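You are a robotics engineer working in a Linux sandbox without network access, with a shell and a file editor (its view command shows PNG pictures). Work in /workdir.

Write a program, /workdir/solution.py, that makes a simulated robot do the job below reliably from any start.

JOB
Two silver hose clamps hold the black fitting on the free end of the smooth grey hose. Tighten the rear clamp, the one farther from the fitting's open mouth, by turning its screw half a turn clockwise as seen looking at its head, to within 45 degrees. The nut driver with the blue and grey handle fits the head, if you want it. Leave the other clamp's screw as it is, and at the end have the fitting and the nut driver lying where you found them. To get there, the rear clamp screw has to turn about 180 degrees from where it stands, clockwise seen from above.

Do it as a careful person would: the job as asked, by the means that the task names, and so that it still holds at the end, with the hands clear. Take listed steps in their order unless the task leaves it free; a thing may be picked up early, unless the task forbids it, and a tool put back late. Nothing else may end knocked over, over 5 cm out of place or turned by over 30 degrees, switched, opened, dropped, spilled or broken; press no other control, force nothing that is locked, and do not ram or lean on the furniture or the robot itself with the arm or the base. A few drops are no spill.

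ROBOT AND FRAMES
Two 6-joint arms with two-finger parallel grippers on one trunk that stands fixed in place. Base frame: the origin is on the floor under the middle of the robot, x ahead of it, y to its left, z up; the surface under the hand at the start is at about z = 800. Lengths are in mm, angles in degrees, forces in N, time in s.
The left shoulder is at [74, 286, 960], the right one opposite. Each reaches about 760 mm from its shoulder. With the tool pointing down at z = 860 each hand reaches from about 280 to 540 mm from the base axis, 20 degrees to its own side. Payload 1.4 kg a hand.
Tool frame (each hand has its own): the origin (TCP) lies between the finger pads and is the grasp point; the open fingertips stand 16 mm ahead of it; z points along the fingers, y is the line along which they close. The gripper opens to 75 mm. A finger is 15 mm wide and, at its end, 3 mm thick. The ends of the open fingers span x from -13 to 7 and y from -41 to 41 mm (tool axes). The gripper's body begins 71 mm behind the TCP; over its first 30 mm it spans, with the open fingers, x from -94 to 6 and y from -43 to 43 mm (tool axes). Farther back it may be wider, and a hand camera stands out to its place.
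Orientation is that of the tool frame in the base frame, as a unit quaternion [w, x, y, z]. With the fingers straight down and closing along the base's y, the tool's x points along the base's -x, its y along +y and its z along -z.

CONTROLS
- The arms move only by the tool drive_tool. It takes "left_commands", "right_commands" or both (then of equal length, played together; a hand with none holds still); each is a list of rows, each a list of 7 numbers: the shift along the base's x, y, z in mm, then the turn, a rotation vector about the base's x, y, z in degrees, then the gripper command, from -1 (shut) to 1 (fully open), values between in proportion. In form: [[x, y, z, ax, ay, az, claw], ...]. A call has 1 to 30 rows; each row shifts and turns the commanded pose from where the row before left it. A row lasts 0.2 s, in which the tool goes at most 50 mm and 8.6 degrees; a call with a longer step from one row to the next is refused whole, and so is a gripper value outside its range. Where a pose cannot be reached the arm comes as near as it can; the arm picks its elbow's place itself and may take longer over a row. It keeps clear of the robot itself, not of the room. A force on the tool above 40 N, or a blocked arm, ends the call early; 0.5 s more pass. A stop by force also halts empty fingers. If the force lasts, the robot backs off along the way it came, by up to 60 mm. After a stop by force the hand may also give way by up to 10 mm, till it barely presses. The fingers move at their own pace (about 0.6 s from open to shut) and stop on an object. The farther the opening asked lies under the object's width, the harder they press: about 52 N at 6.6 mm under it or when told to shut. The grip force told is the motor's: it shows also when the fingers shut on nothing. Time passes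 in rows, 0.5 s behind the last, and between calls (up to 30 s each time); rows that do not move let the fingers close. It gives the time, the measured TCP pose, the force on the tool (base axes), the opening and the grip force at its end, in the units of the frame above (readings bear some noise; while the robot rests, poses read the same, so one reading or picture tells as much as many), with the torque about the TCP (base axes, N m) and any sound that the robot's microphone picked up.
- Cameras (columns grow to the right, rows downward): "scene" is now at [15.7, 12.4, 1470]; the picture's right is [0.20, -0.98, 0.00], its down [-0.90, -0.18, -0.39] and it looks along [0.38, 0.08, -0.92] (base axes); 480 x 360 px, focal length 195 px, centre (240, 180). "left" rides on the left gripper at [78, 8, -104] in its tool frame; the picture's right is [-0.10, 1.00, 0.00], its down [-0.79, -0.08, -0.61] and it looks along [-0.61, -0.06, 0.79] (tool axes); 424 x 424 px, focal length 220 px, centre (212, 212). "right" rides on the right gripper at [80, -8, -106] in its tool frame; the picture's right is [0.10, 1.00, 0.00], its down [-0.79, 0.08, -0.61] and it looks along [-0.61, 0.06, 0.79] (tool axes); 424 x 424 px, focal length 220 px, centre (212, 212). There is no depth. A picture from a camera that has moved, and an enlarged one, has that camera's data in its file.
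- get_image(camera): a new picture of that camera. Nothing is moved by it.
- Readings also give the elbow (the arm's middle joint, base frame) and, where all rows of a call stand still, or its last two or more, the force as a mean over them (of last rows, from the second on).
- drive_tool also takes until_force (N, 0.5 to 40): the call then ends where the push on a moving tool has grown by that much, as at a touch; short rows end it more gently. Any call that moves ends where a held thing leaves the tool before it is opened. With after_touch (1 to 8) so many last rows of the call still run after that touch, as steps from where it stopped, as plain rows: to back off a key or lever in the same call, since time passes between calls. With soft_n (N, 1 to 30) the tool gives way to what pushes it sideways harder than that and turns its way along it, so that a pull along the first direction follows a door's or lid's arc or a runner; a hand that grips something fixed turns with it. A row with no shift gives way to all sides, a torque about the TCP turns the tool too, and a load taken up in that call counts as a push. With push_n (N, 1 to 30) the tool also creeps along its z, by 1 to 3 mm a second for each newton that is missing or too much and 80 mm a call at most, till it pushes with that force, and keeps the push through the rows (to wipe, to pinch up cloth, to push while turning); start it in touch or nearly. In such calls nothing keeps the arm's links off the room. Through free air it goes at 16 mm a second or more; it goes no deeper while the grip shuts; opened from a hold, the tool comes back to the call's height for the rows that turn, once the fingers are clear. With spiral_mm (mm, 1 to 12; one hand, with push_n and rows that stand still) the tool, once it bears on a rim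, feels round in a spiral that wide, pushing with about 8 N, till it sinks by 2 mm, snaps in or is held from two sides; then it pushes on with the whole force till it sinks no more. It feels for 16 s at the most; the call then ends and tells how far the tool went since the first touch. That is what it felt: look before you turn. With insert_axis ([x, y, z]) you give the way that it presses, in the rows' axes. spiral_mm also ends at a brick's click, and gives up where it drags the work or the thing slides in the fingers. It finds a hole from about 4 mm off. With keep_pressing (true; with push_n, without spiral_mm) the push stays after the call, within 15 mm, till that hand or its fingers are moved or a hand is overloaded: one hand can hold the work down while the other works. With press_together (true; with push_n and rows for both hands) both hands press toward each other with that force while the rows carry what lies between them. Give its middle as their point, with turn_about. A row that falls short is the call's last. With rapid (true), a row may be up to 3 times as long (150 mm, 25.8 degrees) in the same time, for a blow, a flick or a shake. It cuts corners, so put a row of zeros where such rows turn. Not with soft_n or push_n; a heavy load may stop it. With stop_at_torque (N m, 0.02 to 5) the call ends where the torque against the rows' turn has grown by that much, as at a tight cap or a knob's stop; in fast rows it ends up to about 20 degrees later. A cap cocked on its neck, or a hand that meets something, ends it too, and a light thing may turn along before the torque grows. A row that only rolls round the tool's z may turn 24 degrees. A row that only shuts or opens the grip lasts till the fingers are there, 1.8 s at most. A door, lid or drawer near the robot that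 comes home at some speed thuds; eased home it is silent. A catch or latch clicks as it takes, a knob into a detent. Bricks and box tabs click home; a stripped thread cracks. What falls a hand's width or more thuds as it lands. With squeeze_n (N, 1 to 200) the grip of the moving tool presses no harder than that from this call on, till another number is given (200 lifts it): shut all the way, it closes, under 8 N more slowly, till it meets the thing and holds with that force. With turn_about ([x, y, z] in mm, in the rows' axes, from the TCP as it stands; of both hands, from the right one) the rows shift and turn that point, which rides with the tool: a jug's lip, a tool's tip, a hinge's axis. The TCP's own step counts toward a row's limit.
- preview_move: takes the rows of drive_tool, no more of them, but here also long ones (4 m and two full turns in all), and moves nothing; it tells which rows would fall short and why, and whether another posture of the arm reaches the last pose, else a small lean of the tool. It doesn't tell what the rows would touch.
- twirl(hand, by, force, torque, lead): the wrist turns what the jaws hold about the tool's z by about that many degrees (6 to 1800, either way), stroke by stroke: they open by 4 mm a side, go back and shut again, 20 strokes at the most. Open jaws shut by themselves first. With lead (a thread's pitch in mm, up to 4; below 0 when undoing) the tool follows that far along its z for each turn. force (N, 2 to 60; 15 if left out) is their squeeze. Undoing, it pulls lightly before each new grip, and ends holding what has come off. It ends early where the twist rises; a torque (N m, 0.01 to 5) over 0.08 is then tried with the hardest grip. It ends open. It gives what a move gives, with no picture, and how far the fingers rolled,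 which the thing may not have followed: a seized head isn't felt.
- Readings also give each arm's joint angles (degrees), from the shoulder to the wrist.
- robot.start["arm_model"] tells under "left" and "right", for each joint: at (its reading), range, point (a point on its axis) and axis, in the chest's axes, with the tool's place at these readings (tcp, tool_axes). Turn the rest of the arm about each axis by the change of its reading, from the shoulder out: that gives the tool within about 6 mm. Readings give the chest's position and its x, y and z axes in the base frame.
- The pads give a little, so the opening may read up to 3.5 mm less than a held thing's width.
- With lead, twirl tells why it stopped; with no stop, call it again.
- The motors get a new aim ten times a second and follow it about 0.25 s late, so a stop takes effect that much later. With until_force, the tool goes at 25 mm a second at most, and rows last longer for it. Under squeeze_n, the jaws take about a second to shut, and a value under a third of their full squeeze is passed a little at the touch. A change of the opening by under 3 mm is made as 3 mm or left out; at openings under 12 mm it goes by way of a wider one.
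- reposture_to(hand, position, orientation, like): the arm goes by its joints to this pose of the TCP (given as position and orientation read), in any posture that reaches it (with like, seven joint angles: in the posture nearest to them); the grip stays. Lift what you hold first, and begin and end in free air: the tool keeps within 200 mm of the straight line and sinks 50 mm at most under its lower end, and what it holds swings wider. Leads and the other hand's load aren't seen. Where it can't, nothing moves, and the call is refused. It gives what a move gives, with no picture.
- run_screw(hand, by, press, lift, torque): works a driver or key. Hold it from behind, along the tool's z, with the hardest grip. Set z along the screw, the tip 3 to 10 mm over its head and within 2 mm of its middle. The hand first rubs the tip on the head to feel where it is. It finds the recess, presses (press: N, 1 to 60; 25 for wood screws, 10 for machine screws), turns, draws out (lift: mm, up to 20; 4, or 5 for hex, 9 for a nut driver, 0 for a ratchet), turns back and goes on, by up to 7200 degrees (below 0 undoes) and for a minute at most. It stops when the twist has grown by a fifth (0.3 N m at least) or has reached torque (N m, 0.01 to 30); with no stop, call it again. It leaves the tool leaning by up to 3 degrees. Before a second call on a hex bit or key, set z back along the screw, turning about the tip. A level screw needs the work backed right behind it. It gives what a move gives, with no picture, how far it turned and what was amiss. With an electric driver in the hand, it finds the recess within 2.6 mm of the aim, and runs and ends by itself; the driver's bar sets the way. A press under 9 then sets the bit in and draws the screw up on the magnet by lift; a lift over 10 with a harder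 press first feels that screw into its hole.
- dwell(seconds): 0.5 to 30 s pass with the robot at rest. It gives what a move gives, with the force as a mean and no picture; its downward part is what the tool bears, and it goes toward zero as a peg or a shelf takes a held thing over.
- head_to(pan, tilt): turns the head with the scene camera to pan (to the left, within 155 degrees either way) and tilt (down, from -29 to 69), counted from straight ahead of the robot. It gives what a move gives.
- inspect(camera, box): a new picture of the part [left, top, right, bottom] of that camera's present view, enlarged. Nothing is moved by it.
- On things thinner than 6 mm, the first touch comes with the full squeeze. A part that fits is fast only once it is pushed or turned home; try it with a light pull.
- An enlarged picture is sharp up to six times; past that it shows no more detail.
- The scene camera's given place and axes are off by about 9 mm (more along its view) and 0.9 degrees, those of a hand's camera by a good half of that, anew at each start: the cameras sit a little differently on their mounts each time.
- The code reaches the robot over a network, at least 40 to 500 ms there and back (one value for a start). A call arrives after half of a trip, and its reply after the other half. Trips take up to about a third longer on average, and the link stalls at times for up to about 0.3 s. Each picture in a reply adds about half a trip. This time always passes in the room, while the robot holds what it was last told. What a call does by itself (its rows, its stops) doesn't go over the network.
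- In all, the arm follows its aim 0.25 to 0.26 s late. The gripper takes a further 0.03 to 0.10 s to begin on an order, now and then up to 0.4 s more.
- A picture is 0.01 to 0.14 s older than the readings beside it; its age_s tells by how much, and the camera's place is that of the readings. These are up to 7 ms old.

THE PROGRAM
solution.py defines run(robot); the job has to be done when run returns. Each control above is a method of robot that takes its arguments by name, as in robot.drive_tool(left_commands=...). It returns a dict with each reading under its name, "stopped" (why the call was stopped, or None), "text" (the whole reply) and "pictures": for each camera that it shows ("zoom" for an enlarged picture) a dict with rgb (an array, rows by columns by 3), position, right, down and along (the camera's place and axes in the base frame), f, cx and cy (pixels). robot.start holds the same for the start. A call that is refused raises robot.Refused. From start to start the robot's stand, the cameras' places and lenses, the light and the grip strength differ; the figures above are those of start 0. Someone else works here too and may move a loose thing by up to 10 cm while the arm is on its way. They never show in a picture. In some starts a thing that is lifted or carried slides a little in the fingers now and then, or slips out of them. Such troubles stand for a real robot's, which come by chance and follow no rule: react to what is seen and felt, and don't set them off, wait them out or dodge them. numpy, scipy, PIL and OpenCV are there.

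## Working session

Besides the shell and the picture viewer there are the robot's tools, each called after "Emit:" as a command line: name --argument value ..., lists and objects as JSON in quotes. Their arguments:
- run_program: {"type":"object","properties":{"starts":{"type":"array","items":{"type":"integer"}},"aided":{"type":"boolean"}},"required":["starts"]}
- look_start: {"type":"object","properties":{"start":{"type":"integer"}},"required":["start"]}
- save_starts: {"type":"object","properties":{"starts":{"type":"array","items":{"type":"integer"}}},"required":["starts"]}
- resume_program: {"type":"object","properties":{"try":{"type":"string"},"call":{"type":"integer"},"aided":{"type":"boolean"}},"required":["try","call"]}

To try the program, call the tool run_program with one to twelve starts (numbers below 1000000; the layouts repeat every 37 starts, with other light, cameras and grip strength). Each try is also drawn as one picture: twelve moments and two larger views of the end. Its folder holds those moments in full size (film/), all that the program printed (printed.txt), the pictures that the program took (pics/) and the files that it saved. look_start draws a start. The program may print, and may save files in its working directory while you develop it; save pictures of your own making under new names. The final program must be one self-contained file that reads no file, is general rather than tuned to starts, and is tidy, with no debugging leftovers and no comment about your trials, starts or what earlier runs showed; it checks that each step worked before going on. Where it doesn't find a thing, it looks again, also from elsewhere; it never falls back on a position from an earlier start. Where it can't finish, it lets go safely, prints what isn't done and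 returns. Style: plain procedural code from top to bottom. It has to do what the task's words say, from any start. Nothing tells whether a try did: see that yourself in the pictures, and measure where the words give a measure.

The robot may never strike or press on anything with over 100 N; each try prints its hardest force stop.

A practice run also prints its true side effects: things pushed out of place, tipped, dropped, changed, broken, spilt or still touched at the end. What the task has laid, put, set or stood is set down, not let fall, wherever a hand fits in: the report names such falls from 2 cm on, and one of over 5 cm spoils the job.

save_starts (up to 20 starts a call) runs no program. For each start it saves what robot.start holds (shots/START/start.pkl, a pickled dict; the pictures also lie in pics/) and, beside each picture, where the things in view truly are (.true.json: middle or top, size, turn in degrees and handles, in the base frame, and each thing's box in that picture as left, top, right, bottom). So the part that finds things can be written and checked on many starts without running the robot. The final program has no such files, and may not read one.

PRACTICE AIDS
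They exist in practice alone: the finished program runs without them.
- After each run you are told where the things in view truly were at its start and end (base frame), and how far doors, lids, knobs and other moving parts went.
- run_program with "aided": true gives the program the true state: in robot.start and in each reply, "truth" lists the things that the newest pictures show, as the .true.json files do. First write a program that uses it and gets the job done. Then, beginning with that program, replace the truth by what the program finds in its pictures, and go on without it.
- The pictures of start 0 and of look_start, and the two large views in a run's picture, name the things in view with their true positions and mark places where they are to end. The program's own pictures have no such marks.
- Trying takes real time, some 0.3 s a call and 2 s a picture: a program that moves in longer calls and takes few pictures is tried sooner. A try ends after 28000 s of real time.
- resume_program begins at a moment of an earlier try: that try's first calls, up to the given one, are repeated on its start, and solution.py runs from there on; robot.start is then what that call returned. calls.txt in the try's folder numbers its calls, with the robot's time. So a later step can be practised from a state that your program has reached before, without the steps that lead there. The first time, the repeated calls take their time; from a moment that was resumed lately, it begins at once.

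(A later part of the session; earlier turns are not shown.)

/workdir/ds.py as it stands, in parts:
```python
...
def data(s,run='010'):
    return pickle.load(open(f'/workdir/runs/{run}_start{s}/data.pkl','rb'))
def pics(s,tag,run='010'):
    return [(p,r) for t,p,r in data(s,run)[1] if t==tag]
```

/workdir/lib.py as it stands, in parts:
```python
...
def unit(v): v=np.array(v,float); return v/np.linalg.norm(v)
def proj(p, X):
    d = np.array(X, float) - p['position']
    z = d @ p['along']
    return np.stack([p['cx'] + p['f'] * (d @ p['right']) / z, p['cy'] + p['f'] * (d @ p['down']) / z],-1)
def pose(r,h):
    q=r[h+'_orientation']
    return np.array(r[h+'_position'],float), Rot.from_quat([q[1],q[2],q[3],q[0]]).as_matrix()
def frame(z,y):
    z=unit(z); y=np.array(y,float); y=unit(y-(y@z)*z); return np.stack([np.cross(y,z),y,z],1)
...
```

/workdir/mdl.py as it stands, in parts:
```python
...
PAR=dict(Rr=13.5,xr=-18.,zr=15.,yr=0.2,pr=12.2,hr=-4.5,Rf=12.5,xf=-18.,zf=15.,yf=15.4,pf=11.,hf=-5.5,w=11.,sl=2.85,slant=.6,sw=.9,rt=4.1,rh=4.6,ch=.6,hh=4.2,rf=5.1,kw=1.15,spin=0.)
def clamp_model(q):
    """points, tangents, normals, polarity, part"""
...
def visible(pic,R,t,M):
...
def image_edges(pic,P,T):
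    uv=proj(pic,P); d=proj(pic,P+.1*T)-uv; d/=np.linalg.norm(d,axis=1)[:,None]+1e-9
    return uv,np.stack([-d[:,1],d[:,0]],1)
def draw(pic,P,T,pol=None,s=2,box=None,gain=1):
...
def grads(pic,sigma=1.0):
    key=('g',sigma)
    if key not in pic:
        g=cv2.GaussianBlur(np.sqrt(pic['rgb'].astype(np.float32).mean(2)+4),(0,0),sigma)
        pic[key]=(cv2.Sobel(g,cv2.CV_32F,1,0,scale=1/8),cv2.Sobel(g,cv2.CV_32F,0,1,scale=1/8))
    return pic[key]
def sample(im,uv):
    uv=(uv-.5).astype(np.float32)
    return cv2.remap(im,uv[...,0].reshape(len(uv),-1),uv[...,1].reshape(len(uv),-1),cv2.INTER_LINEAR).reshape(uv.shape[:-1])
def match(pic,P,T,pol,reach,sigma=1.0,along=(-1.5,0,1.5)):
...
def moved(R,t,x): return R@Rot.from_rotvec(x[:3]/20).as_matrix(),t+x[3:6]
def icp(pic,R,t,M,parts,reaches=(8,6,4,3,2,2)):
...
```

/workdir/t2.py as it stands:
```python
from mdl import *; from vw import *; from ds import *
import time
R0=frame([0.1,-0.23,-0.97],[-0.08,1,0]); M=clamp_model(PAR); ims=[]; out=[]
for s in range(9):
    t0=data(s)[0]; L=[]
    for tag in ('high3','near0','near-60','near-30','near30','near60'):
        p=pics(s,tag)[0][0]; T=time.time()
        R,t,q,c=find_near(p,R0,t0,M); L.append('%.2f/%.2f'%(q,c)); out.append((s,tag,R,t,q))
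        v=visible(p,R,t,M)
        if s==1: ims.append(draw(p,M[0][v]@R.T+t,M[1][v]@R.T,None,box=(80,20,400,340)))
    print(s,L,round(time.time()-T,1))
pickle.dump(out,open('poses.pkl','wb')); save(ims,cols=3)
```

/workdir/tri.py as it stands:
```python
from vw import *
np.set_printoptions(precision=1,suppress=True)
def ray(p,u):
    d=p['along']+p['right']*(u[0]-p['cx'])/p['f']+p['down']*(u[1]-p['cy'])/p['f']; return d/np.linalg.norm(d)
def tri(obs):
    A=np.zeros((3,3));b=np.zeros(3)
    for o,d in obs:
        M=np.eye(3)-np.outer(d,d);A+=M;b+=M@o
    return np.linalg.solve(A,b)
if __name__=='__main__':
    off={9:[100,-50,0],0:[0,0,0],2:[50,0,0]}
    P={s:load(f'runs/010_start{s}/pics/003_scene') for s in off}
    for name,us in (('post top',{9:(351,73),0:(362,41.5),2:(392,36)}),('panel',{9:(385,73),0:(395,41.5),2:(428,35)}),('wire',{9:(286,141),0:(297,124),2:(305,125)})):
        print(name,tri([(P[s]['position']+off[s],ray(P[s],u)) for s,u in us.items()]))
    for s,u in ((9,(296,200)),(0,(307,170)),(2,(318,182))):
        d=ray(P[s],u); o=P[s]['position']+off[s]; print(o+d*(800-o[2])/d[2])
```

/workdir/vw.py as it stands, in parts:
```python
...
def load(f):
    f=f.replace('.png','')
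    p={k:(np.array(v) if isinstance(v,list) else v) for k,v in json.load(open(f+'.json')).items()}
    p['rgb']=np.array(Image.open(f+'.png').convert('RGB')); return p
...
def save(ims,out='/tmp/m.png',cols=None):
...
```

View /tmp/m.png

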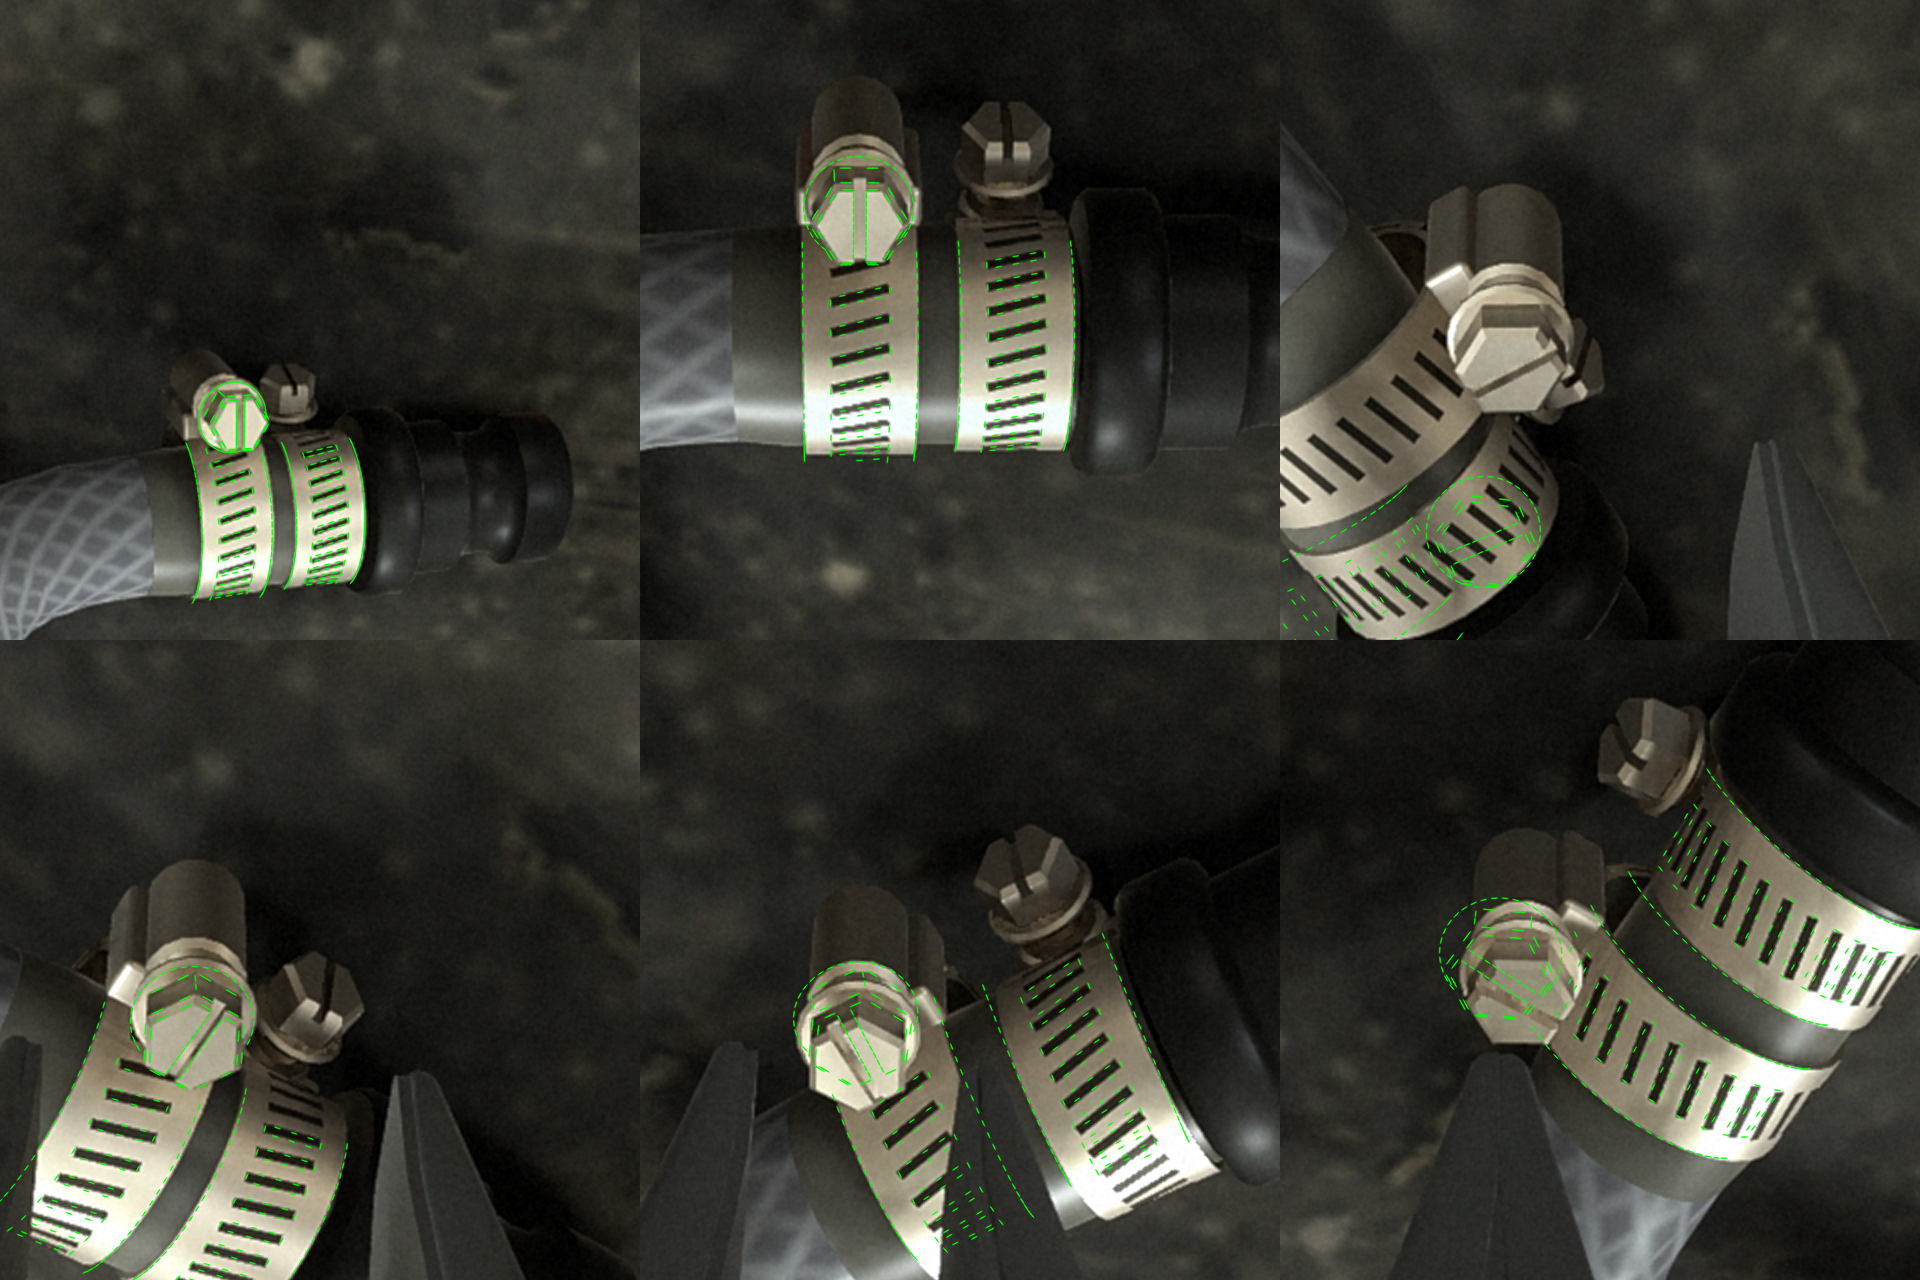

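```bash
cd /workdir; cat > ba.py <<'E'
from mdl import *; from vw import *; from ds import *
import sys,os
q=dict(PAR)
if os.path.exists('par.pkl'): q.update(pickle.load(open('par.pkl','rb')))
free=[k for k in q if k not in ('w','spin')]
poses=pickle.load(open('poses.pkl','rb'))
V=[[pics(s,tag)[0][0],R,t] for s,tag,R,t,qq in poses if qq>float(sys.argv[1])]
print(len(V))
for it,reach in enumerate((3,3,3,2,2,2,1.5,1.5)):
    M=clamp_model(q); dM=[]
    for k in free:
        q2=dict(q); q2[k]+=.01; dM.append((clamp_model(q2)[0]-M[0])/.01)
    n=len(free); H=np.eye(n)*1e-1; g=np.zeros(n); st=[]
    for v in V:
        p,R,t=v; R,t,qq=icp(p,R,t,M,range(9),(reach,reach)); v[1:]=R,t
        vis=visible(p,R,t,M); P=M[0][vis]
        G,nn,w,off=match(p,P@R.T+t,M[1][vis]@R.T,M[3][vis],reach)
        f=lambda P,R,t:((proj(p,P@R.T+t)-G)*nn).sum(1)
        r=f(P,R,t); w=np.clip(w/.3,0,1)/(1+(r/.6)**2)
        A=np.stack([(f(P,*moved(R,t,e*.01))-r)/.01 for e in np.eye(6)],1)
        B=np.stack([(f(P+.01*d[vis],R,t)-r)/.01 for d in dM],1)
        K=np.linalg.solve(A.T@(w[:,None]*A),A.T*w); B2=B-A@(K@B); r2=r-A@(K@r)
        H+=B2.T@(w[:,None]*B2); g+=B2.T@(w*r2); st.append((qq,np.median(np.abs(r))))
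    dx=-np.linalg.solve(H,g)
    for k,d in zip(free,dx): q[k]+=d*1.3
    print(np.mean(st,0).round(3).tolist(),end=' ')
print({k:round(float(v),2) for k,v in q.items()})
pickle.dump(q,open('par.pkl','wb'))
E
python3 ba.py 0.6; sed -i 's/M=clamp_model(PAR)/M=clamp_model(pickle.load(open("par.pkl","rb")))/' t2.py; python3 t2.py;  python3 ba.py 0.6; python3 t2.py
```

```text
24
[0.725, 0.57] [0.862, 0.282] [0.903, 0.191] [0.91, 0.183] [0.911, 0.182] [0.911, 0.182] [0.911, 0.182] [0.911, 0.182] {'Rr': 13.0, 'xr': -16.74, 'zr': 14.59, 'yr': -0.03, 'pr': 12.3, 'hr': -0.93, 'Rf': 11.62, 'xf': -18.28, 'zf': 14.94, 'yf': 14.97, 'pf': 12.11, 'hf': -4.42, 'w': 11.0, 'sl': 2.73, 'slant': 0.69, 'sw': 0.9, 'rt': 3.92, 'rh': 4.45, 'ch': 0.88, 'hh': 4.7, 'rf': 4.87, 'kw': 1.11, 'spin': 0.0}
0 ['0.91/0.78', '0.91/0.77', '0.19/0.75', '0.94/0.77', '0.26/0.78', '0.42/0.84'] 0.2
1 ['0.90/0.87', '0.92/0.80', '0.23/0.76', '0.93/0.84', '0.53/0.76', '0.43/0.81'] 0.4
2 ['0.90/0.88', '0.94/0.80', '0.90/0.81', '0.55/0.86', '0.68/0.81', '0.39/0.85'] 0.2
3 ['0.88/0.85', '0.93/0.78', '0.19/0.74', '0.20/0.72', '0.55/0.81', '0.75/0.82'] 0.2
4 ['0.90/0.89', '0.95/0.81', '0.88/0.80', '0.93/0.86', '0.65/0.85', '0.76/0.86'] 0.2
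5 ['0.90/0.90', '0.91/0.83', '0.73/0.79', '0.87/0.78', '0.43/0.84', '0.35/0.86'] 0.2
6 ['0.91/0.90', '0.93/0.81', '0.84/0.85', '0.96/0.89', '0.66/0.84', '0.77/0.86'] 0.3
7 ['0.88/0.89', '0.94/0.79', '0.85/0.84', '0.89/0.85', '0.50/0.83', '0.34/0.85'] 0.2
8 ['0.90/0.85', '0.91/0.80', '0.21/0.75', '0.23/0.73', '0.71/0.79', '0.43/0.81'] 0.2
36
[0.863, 0.225] [0.863, 0.217] [0.862, 0.217] [0.864, 0.213] [0.864, 0.212] [0.863, 0.212] [0.863, 0.21] [0.863, 0.209] {'Rr': 13.19, 'xr': -16.67, 'zr': 14.86, 'yr': -0.04, 'pr': 12.17, 'hr': -0.42, 'Rf': 11.6, 'xf': -18.27, 'zf': 15.07, 'yf': 15.0, 'pf': 12.15, 'hf': -4.21, 'w': 11.0, 'sl': 2.74, 'slant': 0.69, 'sw': 0.89, 'rt': 3.91, 'rh': 4.44, 'ch': 0.89, 'hh': 4.72, 'rf': 4.87, 'kw': 1.09, 'spin': 0.0}
0 ['0.91/0.78', '0.91/0.77', '0.18/0.75', '0.95/0.77', '0.27/0.78', '0.41/0.84'] 0.4
1 ['0.91/0.87', '0.92/0.80', '0.22/0.76', '0.92/0.84', '0.53/0.76', '0.76/0.81'] 0.2
2 ['0.89/0.88', '0.94/0.80', '0.89/0.81', '0.61/0.86', '0.69/0.81', '0.39/0.85'] 0.2
3 ['0.88/0.85', '0.93/0.78', '0.23/0.74', '0.21/0.72', '0.56/0.81', '0.75/0.82'] 0.2
4 ['0.90/0.89', '0.96/0.81', '0.90/0.80', '0.92/0.86', '0.69/0.85', '0.76/0.86'] 0.2
5 ['0.89/0.90', '0.92/0.83', '0.75/0.79', '0.87/0.78', '0.45/0.84', '0.35/0.86'] 0.3
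6 ['0.90/0.90', '0.93/0.81', '0.84/0.85', '0.95/0.89', '0.66/0.84', '0.77/0.86'] 0.2
7 ['0.87/0.89', '0.93/0.79', '0.85/0.84', '0.88/0.85', '0.51/0.83', '0.35/0.85'] 0.2
8 ['0.91/0.85', '0.91/0.80', '0.19/0.75', '0.23/0.73', '0.70/0.79', '0.44/0.81'] 0.2
```

```bash
cd /workdir; cat > fing.py <<'E'
from mdl import *; from vw import *; from ds import *
from tri import ray,tri
np.set_printoptions(precision=2,suppress=True)
def toolpic(p,r):
    P,R=pose(r,'right'); q=dict(p)
    q['position']=(p['position']-P)@R
    for k in('right','down','along'): q[k]=p[k]@R
    q['w']=r['right_width']; return q
def fmodel(V,w):
    """V: vertices; returns P,T"""
    segs=[(0,1,10),(1,2,8),(3,4,6),(4,5,12),(6,7,4)]
    P=[];T=[];I=[]
    for s in(-1,1):
        W=(V+[0,w/2,0])*[1,s,1]
        for k,(a,b,n) in enumerate(segs):
            f=(np.arange(n)+.5)[:,None]/n
            P.append(W[a]+f*(W[b]-W[a])); T.append(np.tile(unit(W[b]-W[a]),(n,1))); I+=[k]*n
    return np.vstack(P),np.vstack(T),np.array(I)
if __name__=='__main__':
    poses=pickle.load(open('poses.pkl','rb'))
    for s in range(9):
        t0=data(s)[0]; o={tag:(t,pics(s,tag)[0][0]['position'],R) for ss,tag,R,t,q in poses if ss==s}
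        (t1,c1,R1),(t2,c2,R2)=o['high3'],o['near0']; u=unit(t2-c2)
        print(s,'scale %.3f'%(((c2-c1)@u)/(((t1-c1)-(t2-c2))@u)),t1-t0,t2-t0,Rot.from_matrix(R2@frame([0.1,-0.23,-0.97],[-0.08,1,0]).T).as_rotvec(degrees=True),toolpic(*pics(s,'near0')[0])['position'])
    a=toolpic(*pics(2,'near-60')[0]); c=toolpic(*pics(2,'near60')[0])
    def ob(p,u,s):
        d=ray(p,u)*[1,s,1]; return p['position']*[1,s,1]-[0,p['w']/2,0],d
    def solve(dy):
        a2=dict(a);c2=dict(c); a2['position']=a['position']+[0,dy,0]; c2['position']=c['position']+[0,dy,0]
        return [tri([ob(a2,(359,199),1),ob(a2,(78.5,172),-1)]),tri([ob(a2,(382,204),1),ob(a2,(52,174),-1),ob(c2,(202.5,186),-1),ob(c2,(235,188),1)])],a2,c2
    for dy in (-4,-2,0,2,4): print(dy,solve(dy)[0])
    print([ (lambda o,d:o+d*(5-o[0])/d[0])(*ob(c,u,s)) for u,s in (((202.5,186),-1),((235,188),1),((162,303),-1),((277,305),1),((55,423),-1),((395,423),1))])
E
python3 fing.py
```

```text
0 scale 1.056 [-0.92  5.1   3.31] [-2.49  5.17 -2.4 ] [ 1.84 -2.92  1.04] [  79.54   -8.15 -106.92]
1 scale 1.014 [ 6.26 -2.79 -2.62] [ 6.93 -2.27 -3.27] [-0.57 -2.79  1.01] [  79.78   -7.24 -106.82]
2 scale 1.095 [-10.73   5.46   3.79] [-9.2   2.04 -1.57] [ 2.53 -0.27  1.41] [  80.04   -8.48 -106.29]
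3 scale 1.100 [-5.52 -0.36  7.74] [-2.19 -2.21  3.83] [0.34 0.46 3.35] [  78.67   -7.86 -106.77]
4 scale 1.116 [-9.46 10.56  8.19] [-5.92  4.91  2.38] [3.05 1.76 4.98] [  80.05   -7.65 -106.88]
5 scale 1.025 [-4.85  7.34 12.15] [-7.31  8.63  8.66] [ 0.67 -2.72  6.51] [  79.57   -7.75 -106.75]
6 scale 1.087 [-12.82   5.92   7.75] [-12.66   3.43   2.85] [ 2.21 -0.45  2.51] [  79.8    -7.69 -107.21]
7 scale 1.123 [-18.73   0.41   9.57] [-14.11   0.07   4.19] [0.2  1.77 2.02] [  79.72   -7.18 -107.14]
8 scale 1.072 [ 4.4   2.96 -4.05] [ 9.35 -1.23 -5.47] [0.58 0.62 6.19] [  77.66   -7.39 -105.28]
-4 [array([-23.78,   9.76,  79.3 ]), array([-1.41,  4.95, 37.5 ])]
-2 [array([-5.41,  4.69, 46.46]), array([ 5.16,  3.78, 25.81])]
0 [array([12.96, -0.37, 13.63]), array([11.74,  2.61, 14.13])]
2 [array([ 31.32,  -5.44, -19.2 ]), array([18.31,  1.45,  2.44])]
4 [array([ 49.69, -10.51, -52.04]), array([24.88,  0.28, -9.25])]
[array([ 5.  ,  2.7 , 25.31]), array([ 5.  ,  2.05, 25.54]), array([ 5.  ,  7.49, -4.32]), array([ 5.  ,  6.76, -2.83]), array([  5.  ,  17.81, -27.06]), array([  5.  ,  18.72, -23.2 ])]
```

```bash
cd /workdir; cat > fba.py <<'E'
from fing import *
a=toolpic(*pics(2,'near-60')[0]); c=toolpic(*pics(2,'near60')[0])
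def bp(p,u,s,ax,val):
    d=ray(p,u)*[1,s,1]; o=(p['position']-[7.3,0,-2.4])*[1,s,1]-[0,p['w']/2,0]; return o+d*(val-o[ax])/d[ax]
V=np.array([(bp(c,(202.5,186),-1,0,5.5)+bp(c,(235,188),1,0,5.5))/2,(bp(c,(162,303),-1,0,5.5)+bp(c,(277,305),1,0,5.5))/2,(bp(c,(55,423),-1,0,5.5)+bp(c,(395,423),1,0,5.5))/2,
  bp(a,(359,199),1,1,0),bp(a,(344,262),1,1,0),bp(a,(336,410),1,1,0),[5.9,0.3,16.6],[5.9,2,16.6]])
print(V)
def views(s):
    out=[]
    for t,p,r in data(s)[1]:
        if t in('fing75','fing','near-60','near-30','near30','near60'): out.append(toolpic(p,r))
    return out
def edges(p,V,x):
    P,T,I=fmodel(V,p['w']); R=Rot.from_rotvec(x[3:]/100).as_matrix()
    P=(P-[5.5,0,16])@R.T+[5.5,0,16]+x[:3]; T=T@R.T
    return P,T,I
def vis(p,P,I):
    uv=proj(p,P); ok=(uv>4).all(1)&(uv<419).all(1)
    if p['w']<24: ok&=~np.isin(I,(2,3))
    return ok
def search(vs,V):
    best=np.zeros(3)
    for span,step,sg in((14,1,3.),(2,.33,1.5)):
        a=np.arange(-span,span+.01,step); D=np.stack(np.meshgrid(a,a,a),-1).reshape(-1,3)+best; sc=0
        for p in vs:
            P,T,I=fmodel(V,p['w']); k=~np.isin(I,(2,3)) if p['w']<24 else I>=0; P,T=P[k],T[k]
            _,n=image_edges(p,P+best,T); gx,gy=grads(p,sg*p['f']/1000); uv=proj(p,P+D[:,None])
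            X,Y=sample(gx,uv),sample(gy,uv); sc=sc+((X*n[:,0]+Y*n[:,1])**2/(X*X+Y*Y+.03**2)).mean(1)/len(vs)
        best=D[sc.argmax()]
    return best,sc.max()
VS={s:views(s) for s in range(12)}; X={}
for s in VS:
    d,sc=search(VS[s],V); X[s]=np.r_[d,0,0,0]; print(s,d,round(sc,2))
V0=V.copy()
for reach in (5,4,3,3,2,2,2):
    obs=[]
    for s in VS:
        for p in VS[s]:
            P,T,I=edges(p,V,X[s]); k=vis(p,P,I)
            G,n,w,off=match(p,P[k],T[k],np.zeros(k.sum()),reach,1.0,(-3,-1.5,0,1.5,3)); obs.append((s,p,k,G,n,np.sqrt(np.clip(w/.15,0,1))))
    def res(z):
        W=z[:24].reshape(8,3); Y=z[24:].reshape(-1,6)
        r=[w*((proj(p,edges(p,W,Y[s])[0][k])-G)*n).sum(1) for s,p,k,G,n,w in obs]
        return np.concatenate(r+[(W-V0).ravel()*.1,Y[:,3:].ravel()*1.5,Y[:,:3].ravel()*.01,W[3:6,1]*20,(W[3]-[5.5,0,16])*20])
    o=least_squares(res,np.r_[V.ravel(),np.ravel([X[s] for s in VS])],loss='cauchy',f_scale=.7,max_nfev=6)
    V=o.x[:24].reshape(8,3); X={s:o.x[24+6*s:30+6*s] for s in VS}; print(np.median(np.abs(o.fun)).round(2),end=' ')
print(V); print(np.array(list(X.values())))
pickle.dump((V,X),open('fing.pkl','wb'))
ims=[]
for s,i in((5,3),(4,5),(2,0)):
    p=VS[s][i]; P,T,I=edges(p,V,X[s]); k=vis(p,P,I); ims.append(draw(p,P[k],T[k],gain=2.2,box=(0,140,424,424)))
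p=VS[0][6]; P,T,I=edges(p,V,X[0]); k=vis(p,P,I); ims.append(draw(p,P[k],T[k],gain=2.2,box=(0,140,424,424)))
save(ims,cols=2)
E
time python3 fba.py
```

```text
[[  5.5    2.12  13.92]
 [  5.5    6.37 -12.03]
 [  5.5   16.35 -31.33]
 [  4.52   0.    17.7 ]
 [ -6.46   0.    18.84]
 [-21.34   0.     3.86]
 [  5.9    0.3   16.6 ]
 [  5.9    2.    16.6 ]]
0 [ 3.31  0.31 -0.02] 0.69
1 [-4.35 -3.02  4.97] 0.68
2 [ 7.65 -0.69 -2.36] 0.56
3 [ 1.98  0.31 -3.69] 0.56
4 [ 2.98  3.65 -4.35] 0.59
5 [ 8.65 -0.69 -8.7 ] 0.58
6 [ 9.98 -0.35 -5.68] 0.56
7 [ 9.98  1.98 -7.35] 0.55
8 [-8.03  1.31  6.99] 0.62
9 [ 5.98 -0.35 -5.34] 0.6
10 [-4.01 -2.69 -3.03] 0.54
11 [ 3.64  0.65 -7.68] 0.62
0.93 0.7 0.57 0.59 0.29 0.23 0.29 [[  8.62   6.02  -6.69]
 [  8.81   6.96 -12.97]
 [  9.24   5.88 -14.81]
 [-22.57  -0.14  14.65]
 [ -1.1    0.09  16.12]
 [-37.37   4.48   8.64]
 [  2.66  -5.02  25.46]
 [  3.07  -4.38  24.68]]
[[ -0.68   0.53   2.94   0.6    0.05   1.83]
 [ -9.03  -2.8    8.29  -0.11  -0.51  -0.14]
 [  3.45  -0.37   0.84  -0.23  -0.68   1.6 ]
 [ -2.3    0.59  -1.41   0.08   0.96  -0.39]
 [ -1.48   3.92  -2.22  -0.21   0.19   2.19]
 [  4.39  -0.72  -6.19  -0.6    0.52  -0.72]
 [  6.28  -0.43  -2.94  -0.43   1.1   -0.81]
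 [  5.59   1.9   -3.63  -1.49  -0.12  -3.02]
 [-13.13   1.18  10.29  -0.2    0.15   0.29]
 [  1.73  -0.3   -2.2   -0.82   0.41  -0.49]
 [ -8.22  -2.86  -1.2   -1.34  -0.2   -2.29]
 [ -0.85   0.6   -4.06  -0.61  -0.04  -1.04]]
real	1m22.858s
user	1m21.257s
sys	0m1.457s
```

View /tmp/m.png

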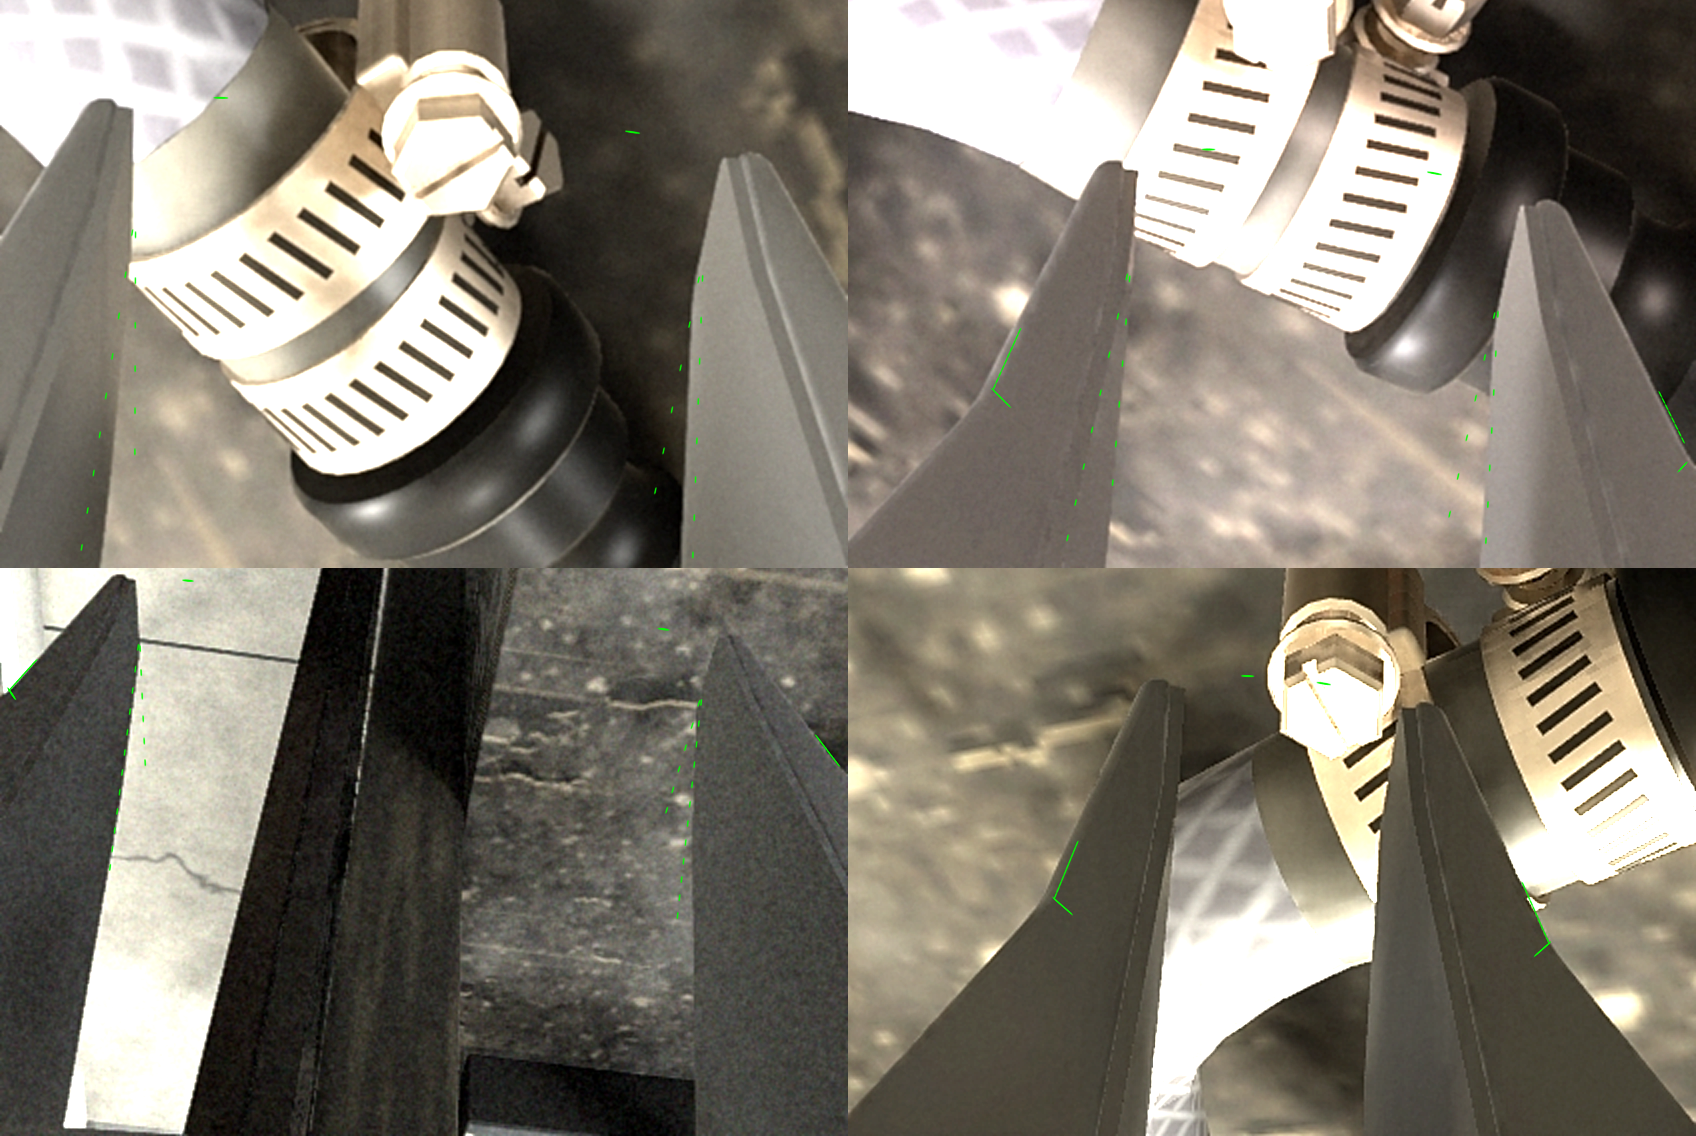

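```bash
cd /workdir && ls && cat lib.py && cat body.py
```

```text
ba.py
body.py
ds.py
fba.py
fing.pkl
fing.py
lib.py
mdl.py
mont.py
par.pkl
pics
poses.pkl
runs
shots
solution.py
start0
t1.py
t2.py
tab.py
tri.py
vw.py
import numpy as np, pickle
from scipy.spatial.transform import Rotation as Rot
np.set_printoptions(precision=2, suppress=True, linewidth=170)
def unit(v): v=np.array(v,float); return v/np.linalg.norm(v)
def proj(p, X):
    d = np.array(X, float) - p['position']
    z = d @ p['along']
    return np.stack([p['cx'] + p['f'] * (d @ p['right']) / z, p['cy'] + p['f'] * (d @ p['down']) / z],-1)
def pose(r,h):
    q=r[h+'_orientation']
    return np.array(r[h+'_position'],float), Rot.from_quat([q[1],q[2],q[3],q[0]]).as_matrix()
def frame(z,y):
    z=unit(z); y=np.array(y,float); y=unit(y-(y@z)*z); return np.stack([np.cross(y,z),y,z],1)
def rz(a): return Rot.from_euler('z',a,degrees=True).as_matrix()
def rows(dp,dR,g,step=25,astep=6):
    rv=Rot.from_matrix(dR).as_rotvec(degrees=True)
    n=int(max(1,np.ceil(np.linalg.norm(dp)/step),np.ceil(np.linalg.norm(rv)/astep)))
    n=min(n,30)
    return [[*map(float,dp/n),*map(float,rv/n),float(g)]]*n
S={}
def go(robot,h,P,R,g,n=1,verbose=True,**kw):
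    for i in range(n):
        p,Rc=pose(S['r'],h)
        S['r']=robot.drive_tool(**{h+'_commands':rows(np.array(P)-p,R@Rc.T,g,**kw)})
        p,Rc=pose(S['r'],h)
        if verbose: print('go',h,np.array(P),'err',p-P,Rot.from_matrix(Rc@R.T).as_rotvec(degrees=True),'F',S['r'][h+'_force'],S['r']['stopped'],[l for l in S['r']['text'].split('\n') if 'reach' in l or 'allow' in l])
    return S['r']
def zoom(robot,cam,u,h):
    W,H=(480,360) if cam=='scene' else (424,424)
    v=h*H/W
    u=np.clip(u,[h,v],[W-h,H-v])
    return robot.inspect(camera=cam,box=[int(u[0]-h),int(u[1]-v),int(u[0]-h)+int(2*h),int(u[1]-v)+int(2*v)])['pictures']['zoom']
def run(robot):
    S['r']=robot.start
    T = {t['name']: t for t in robot.start['truth']}
    D=[]
    def keep(tag,p):
        D.append((tag,p,{k:v for k,v in S['r'].items() if k not in('pictures','text','arm_model')}))
        return p
    s=np.array(T['cam adapter']['centre'])+[-13.6,-21,22]; a=unit([0.1,-0.23,-0.97])
    down=frame([0,0,-1],[0,1,0])
    pl,Rl=pose(S['r'],'left'); pr,Rr=pose(S['r'],'right')
    n=10
    S['r']=robot.drive_tool(left_commands=[[*((np.array([320,330,1000])-pl)/n),0,0,0,1]]*n,right_commands=[[*((np.array([310,-330,1000])-pr)/n),0,0,0,1]]*n)
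    S['r']=robot.head_to(pan=0,tilt=55)
    p=keep('scene',robot.get_image(camera='scene')['pictures']['scene'])
    u=proj(p,s)
    keep('scene3',zoom(robot,'scene',u,80))
    keep('scene6',zoom(robot,'scene',u,40))
    keep('fing75',zoom(robot,'right',[212,200],85))
    go(robot,'right',s+[-10,0,130],down,1,n=1)
    p=keep('high',robot.get_image(camera='right')['pictures']['right'])
    keep('high3',zoom(robot,'right',proj(p,s),53))
    keep('fing75',zoom(robot,'right',[212,200],85))
    R=frame(a,[0,1,0])
    for roll,h,g in ((0,55,1),(-60,35,0),(-30,35,-.3),(30,35,-.6),(60,35,-1)):
        go(robot,'right',s-a*h,R@rz(roll),g,n=1)
        S['r']=robot.dwell(seconds=.5)
        keep('near%d'%roll,zoom(robot,'right',[212,185],45))
        if g>=0: keep('fing',zoom(robot,'right',[212,200],85))
    pickle.dump((s,D),open('data.pkl','wb'))
```

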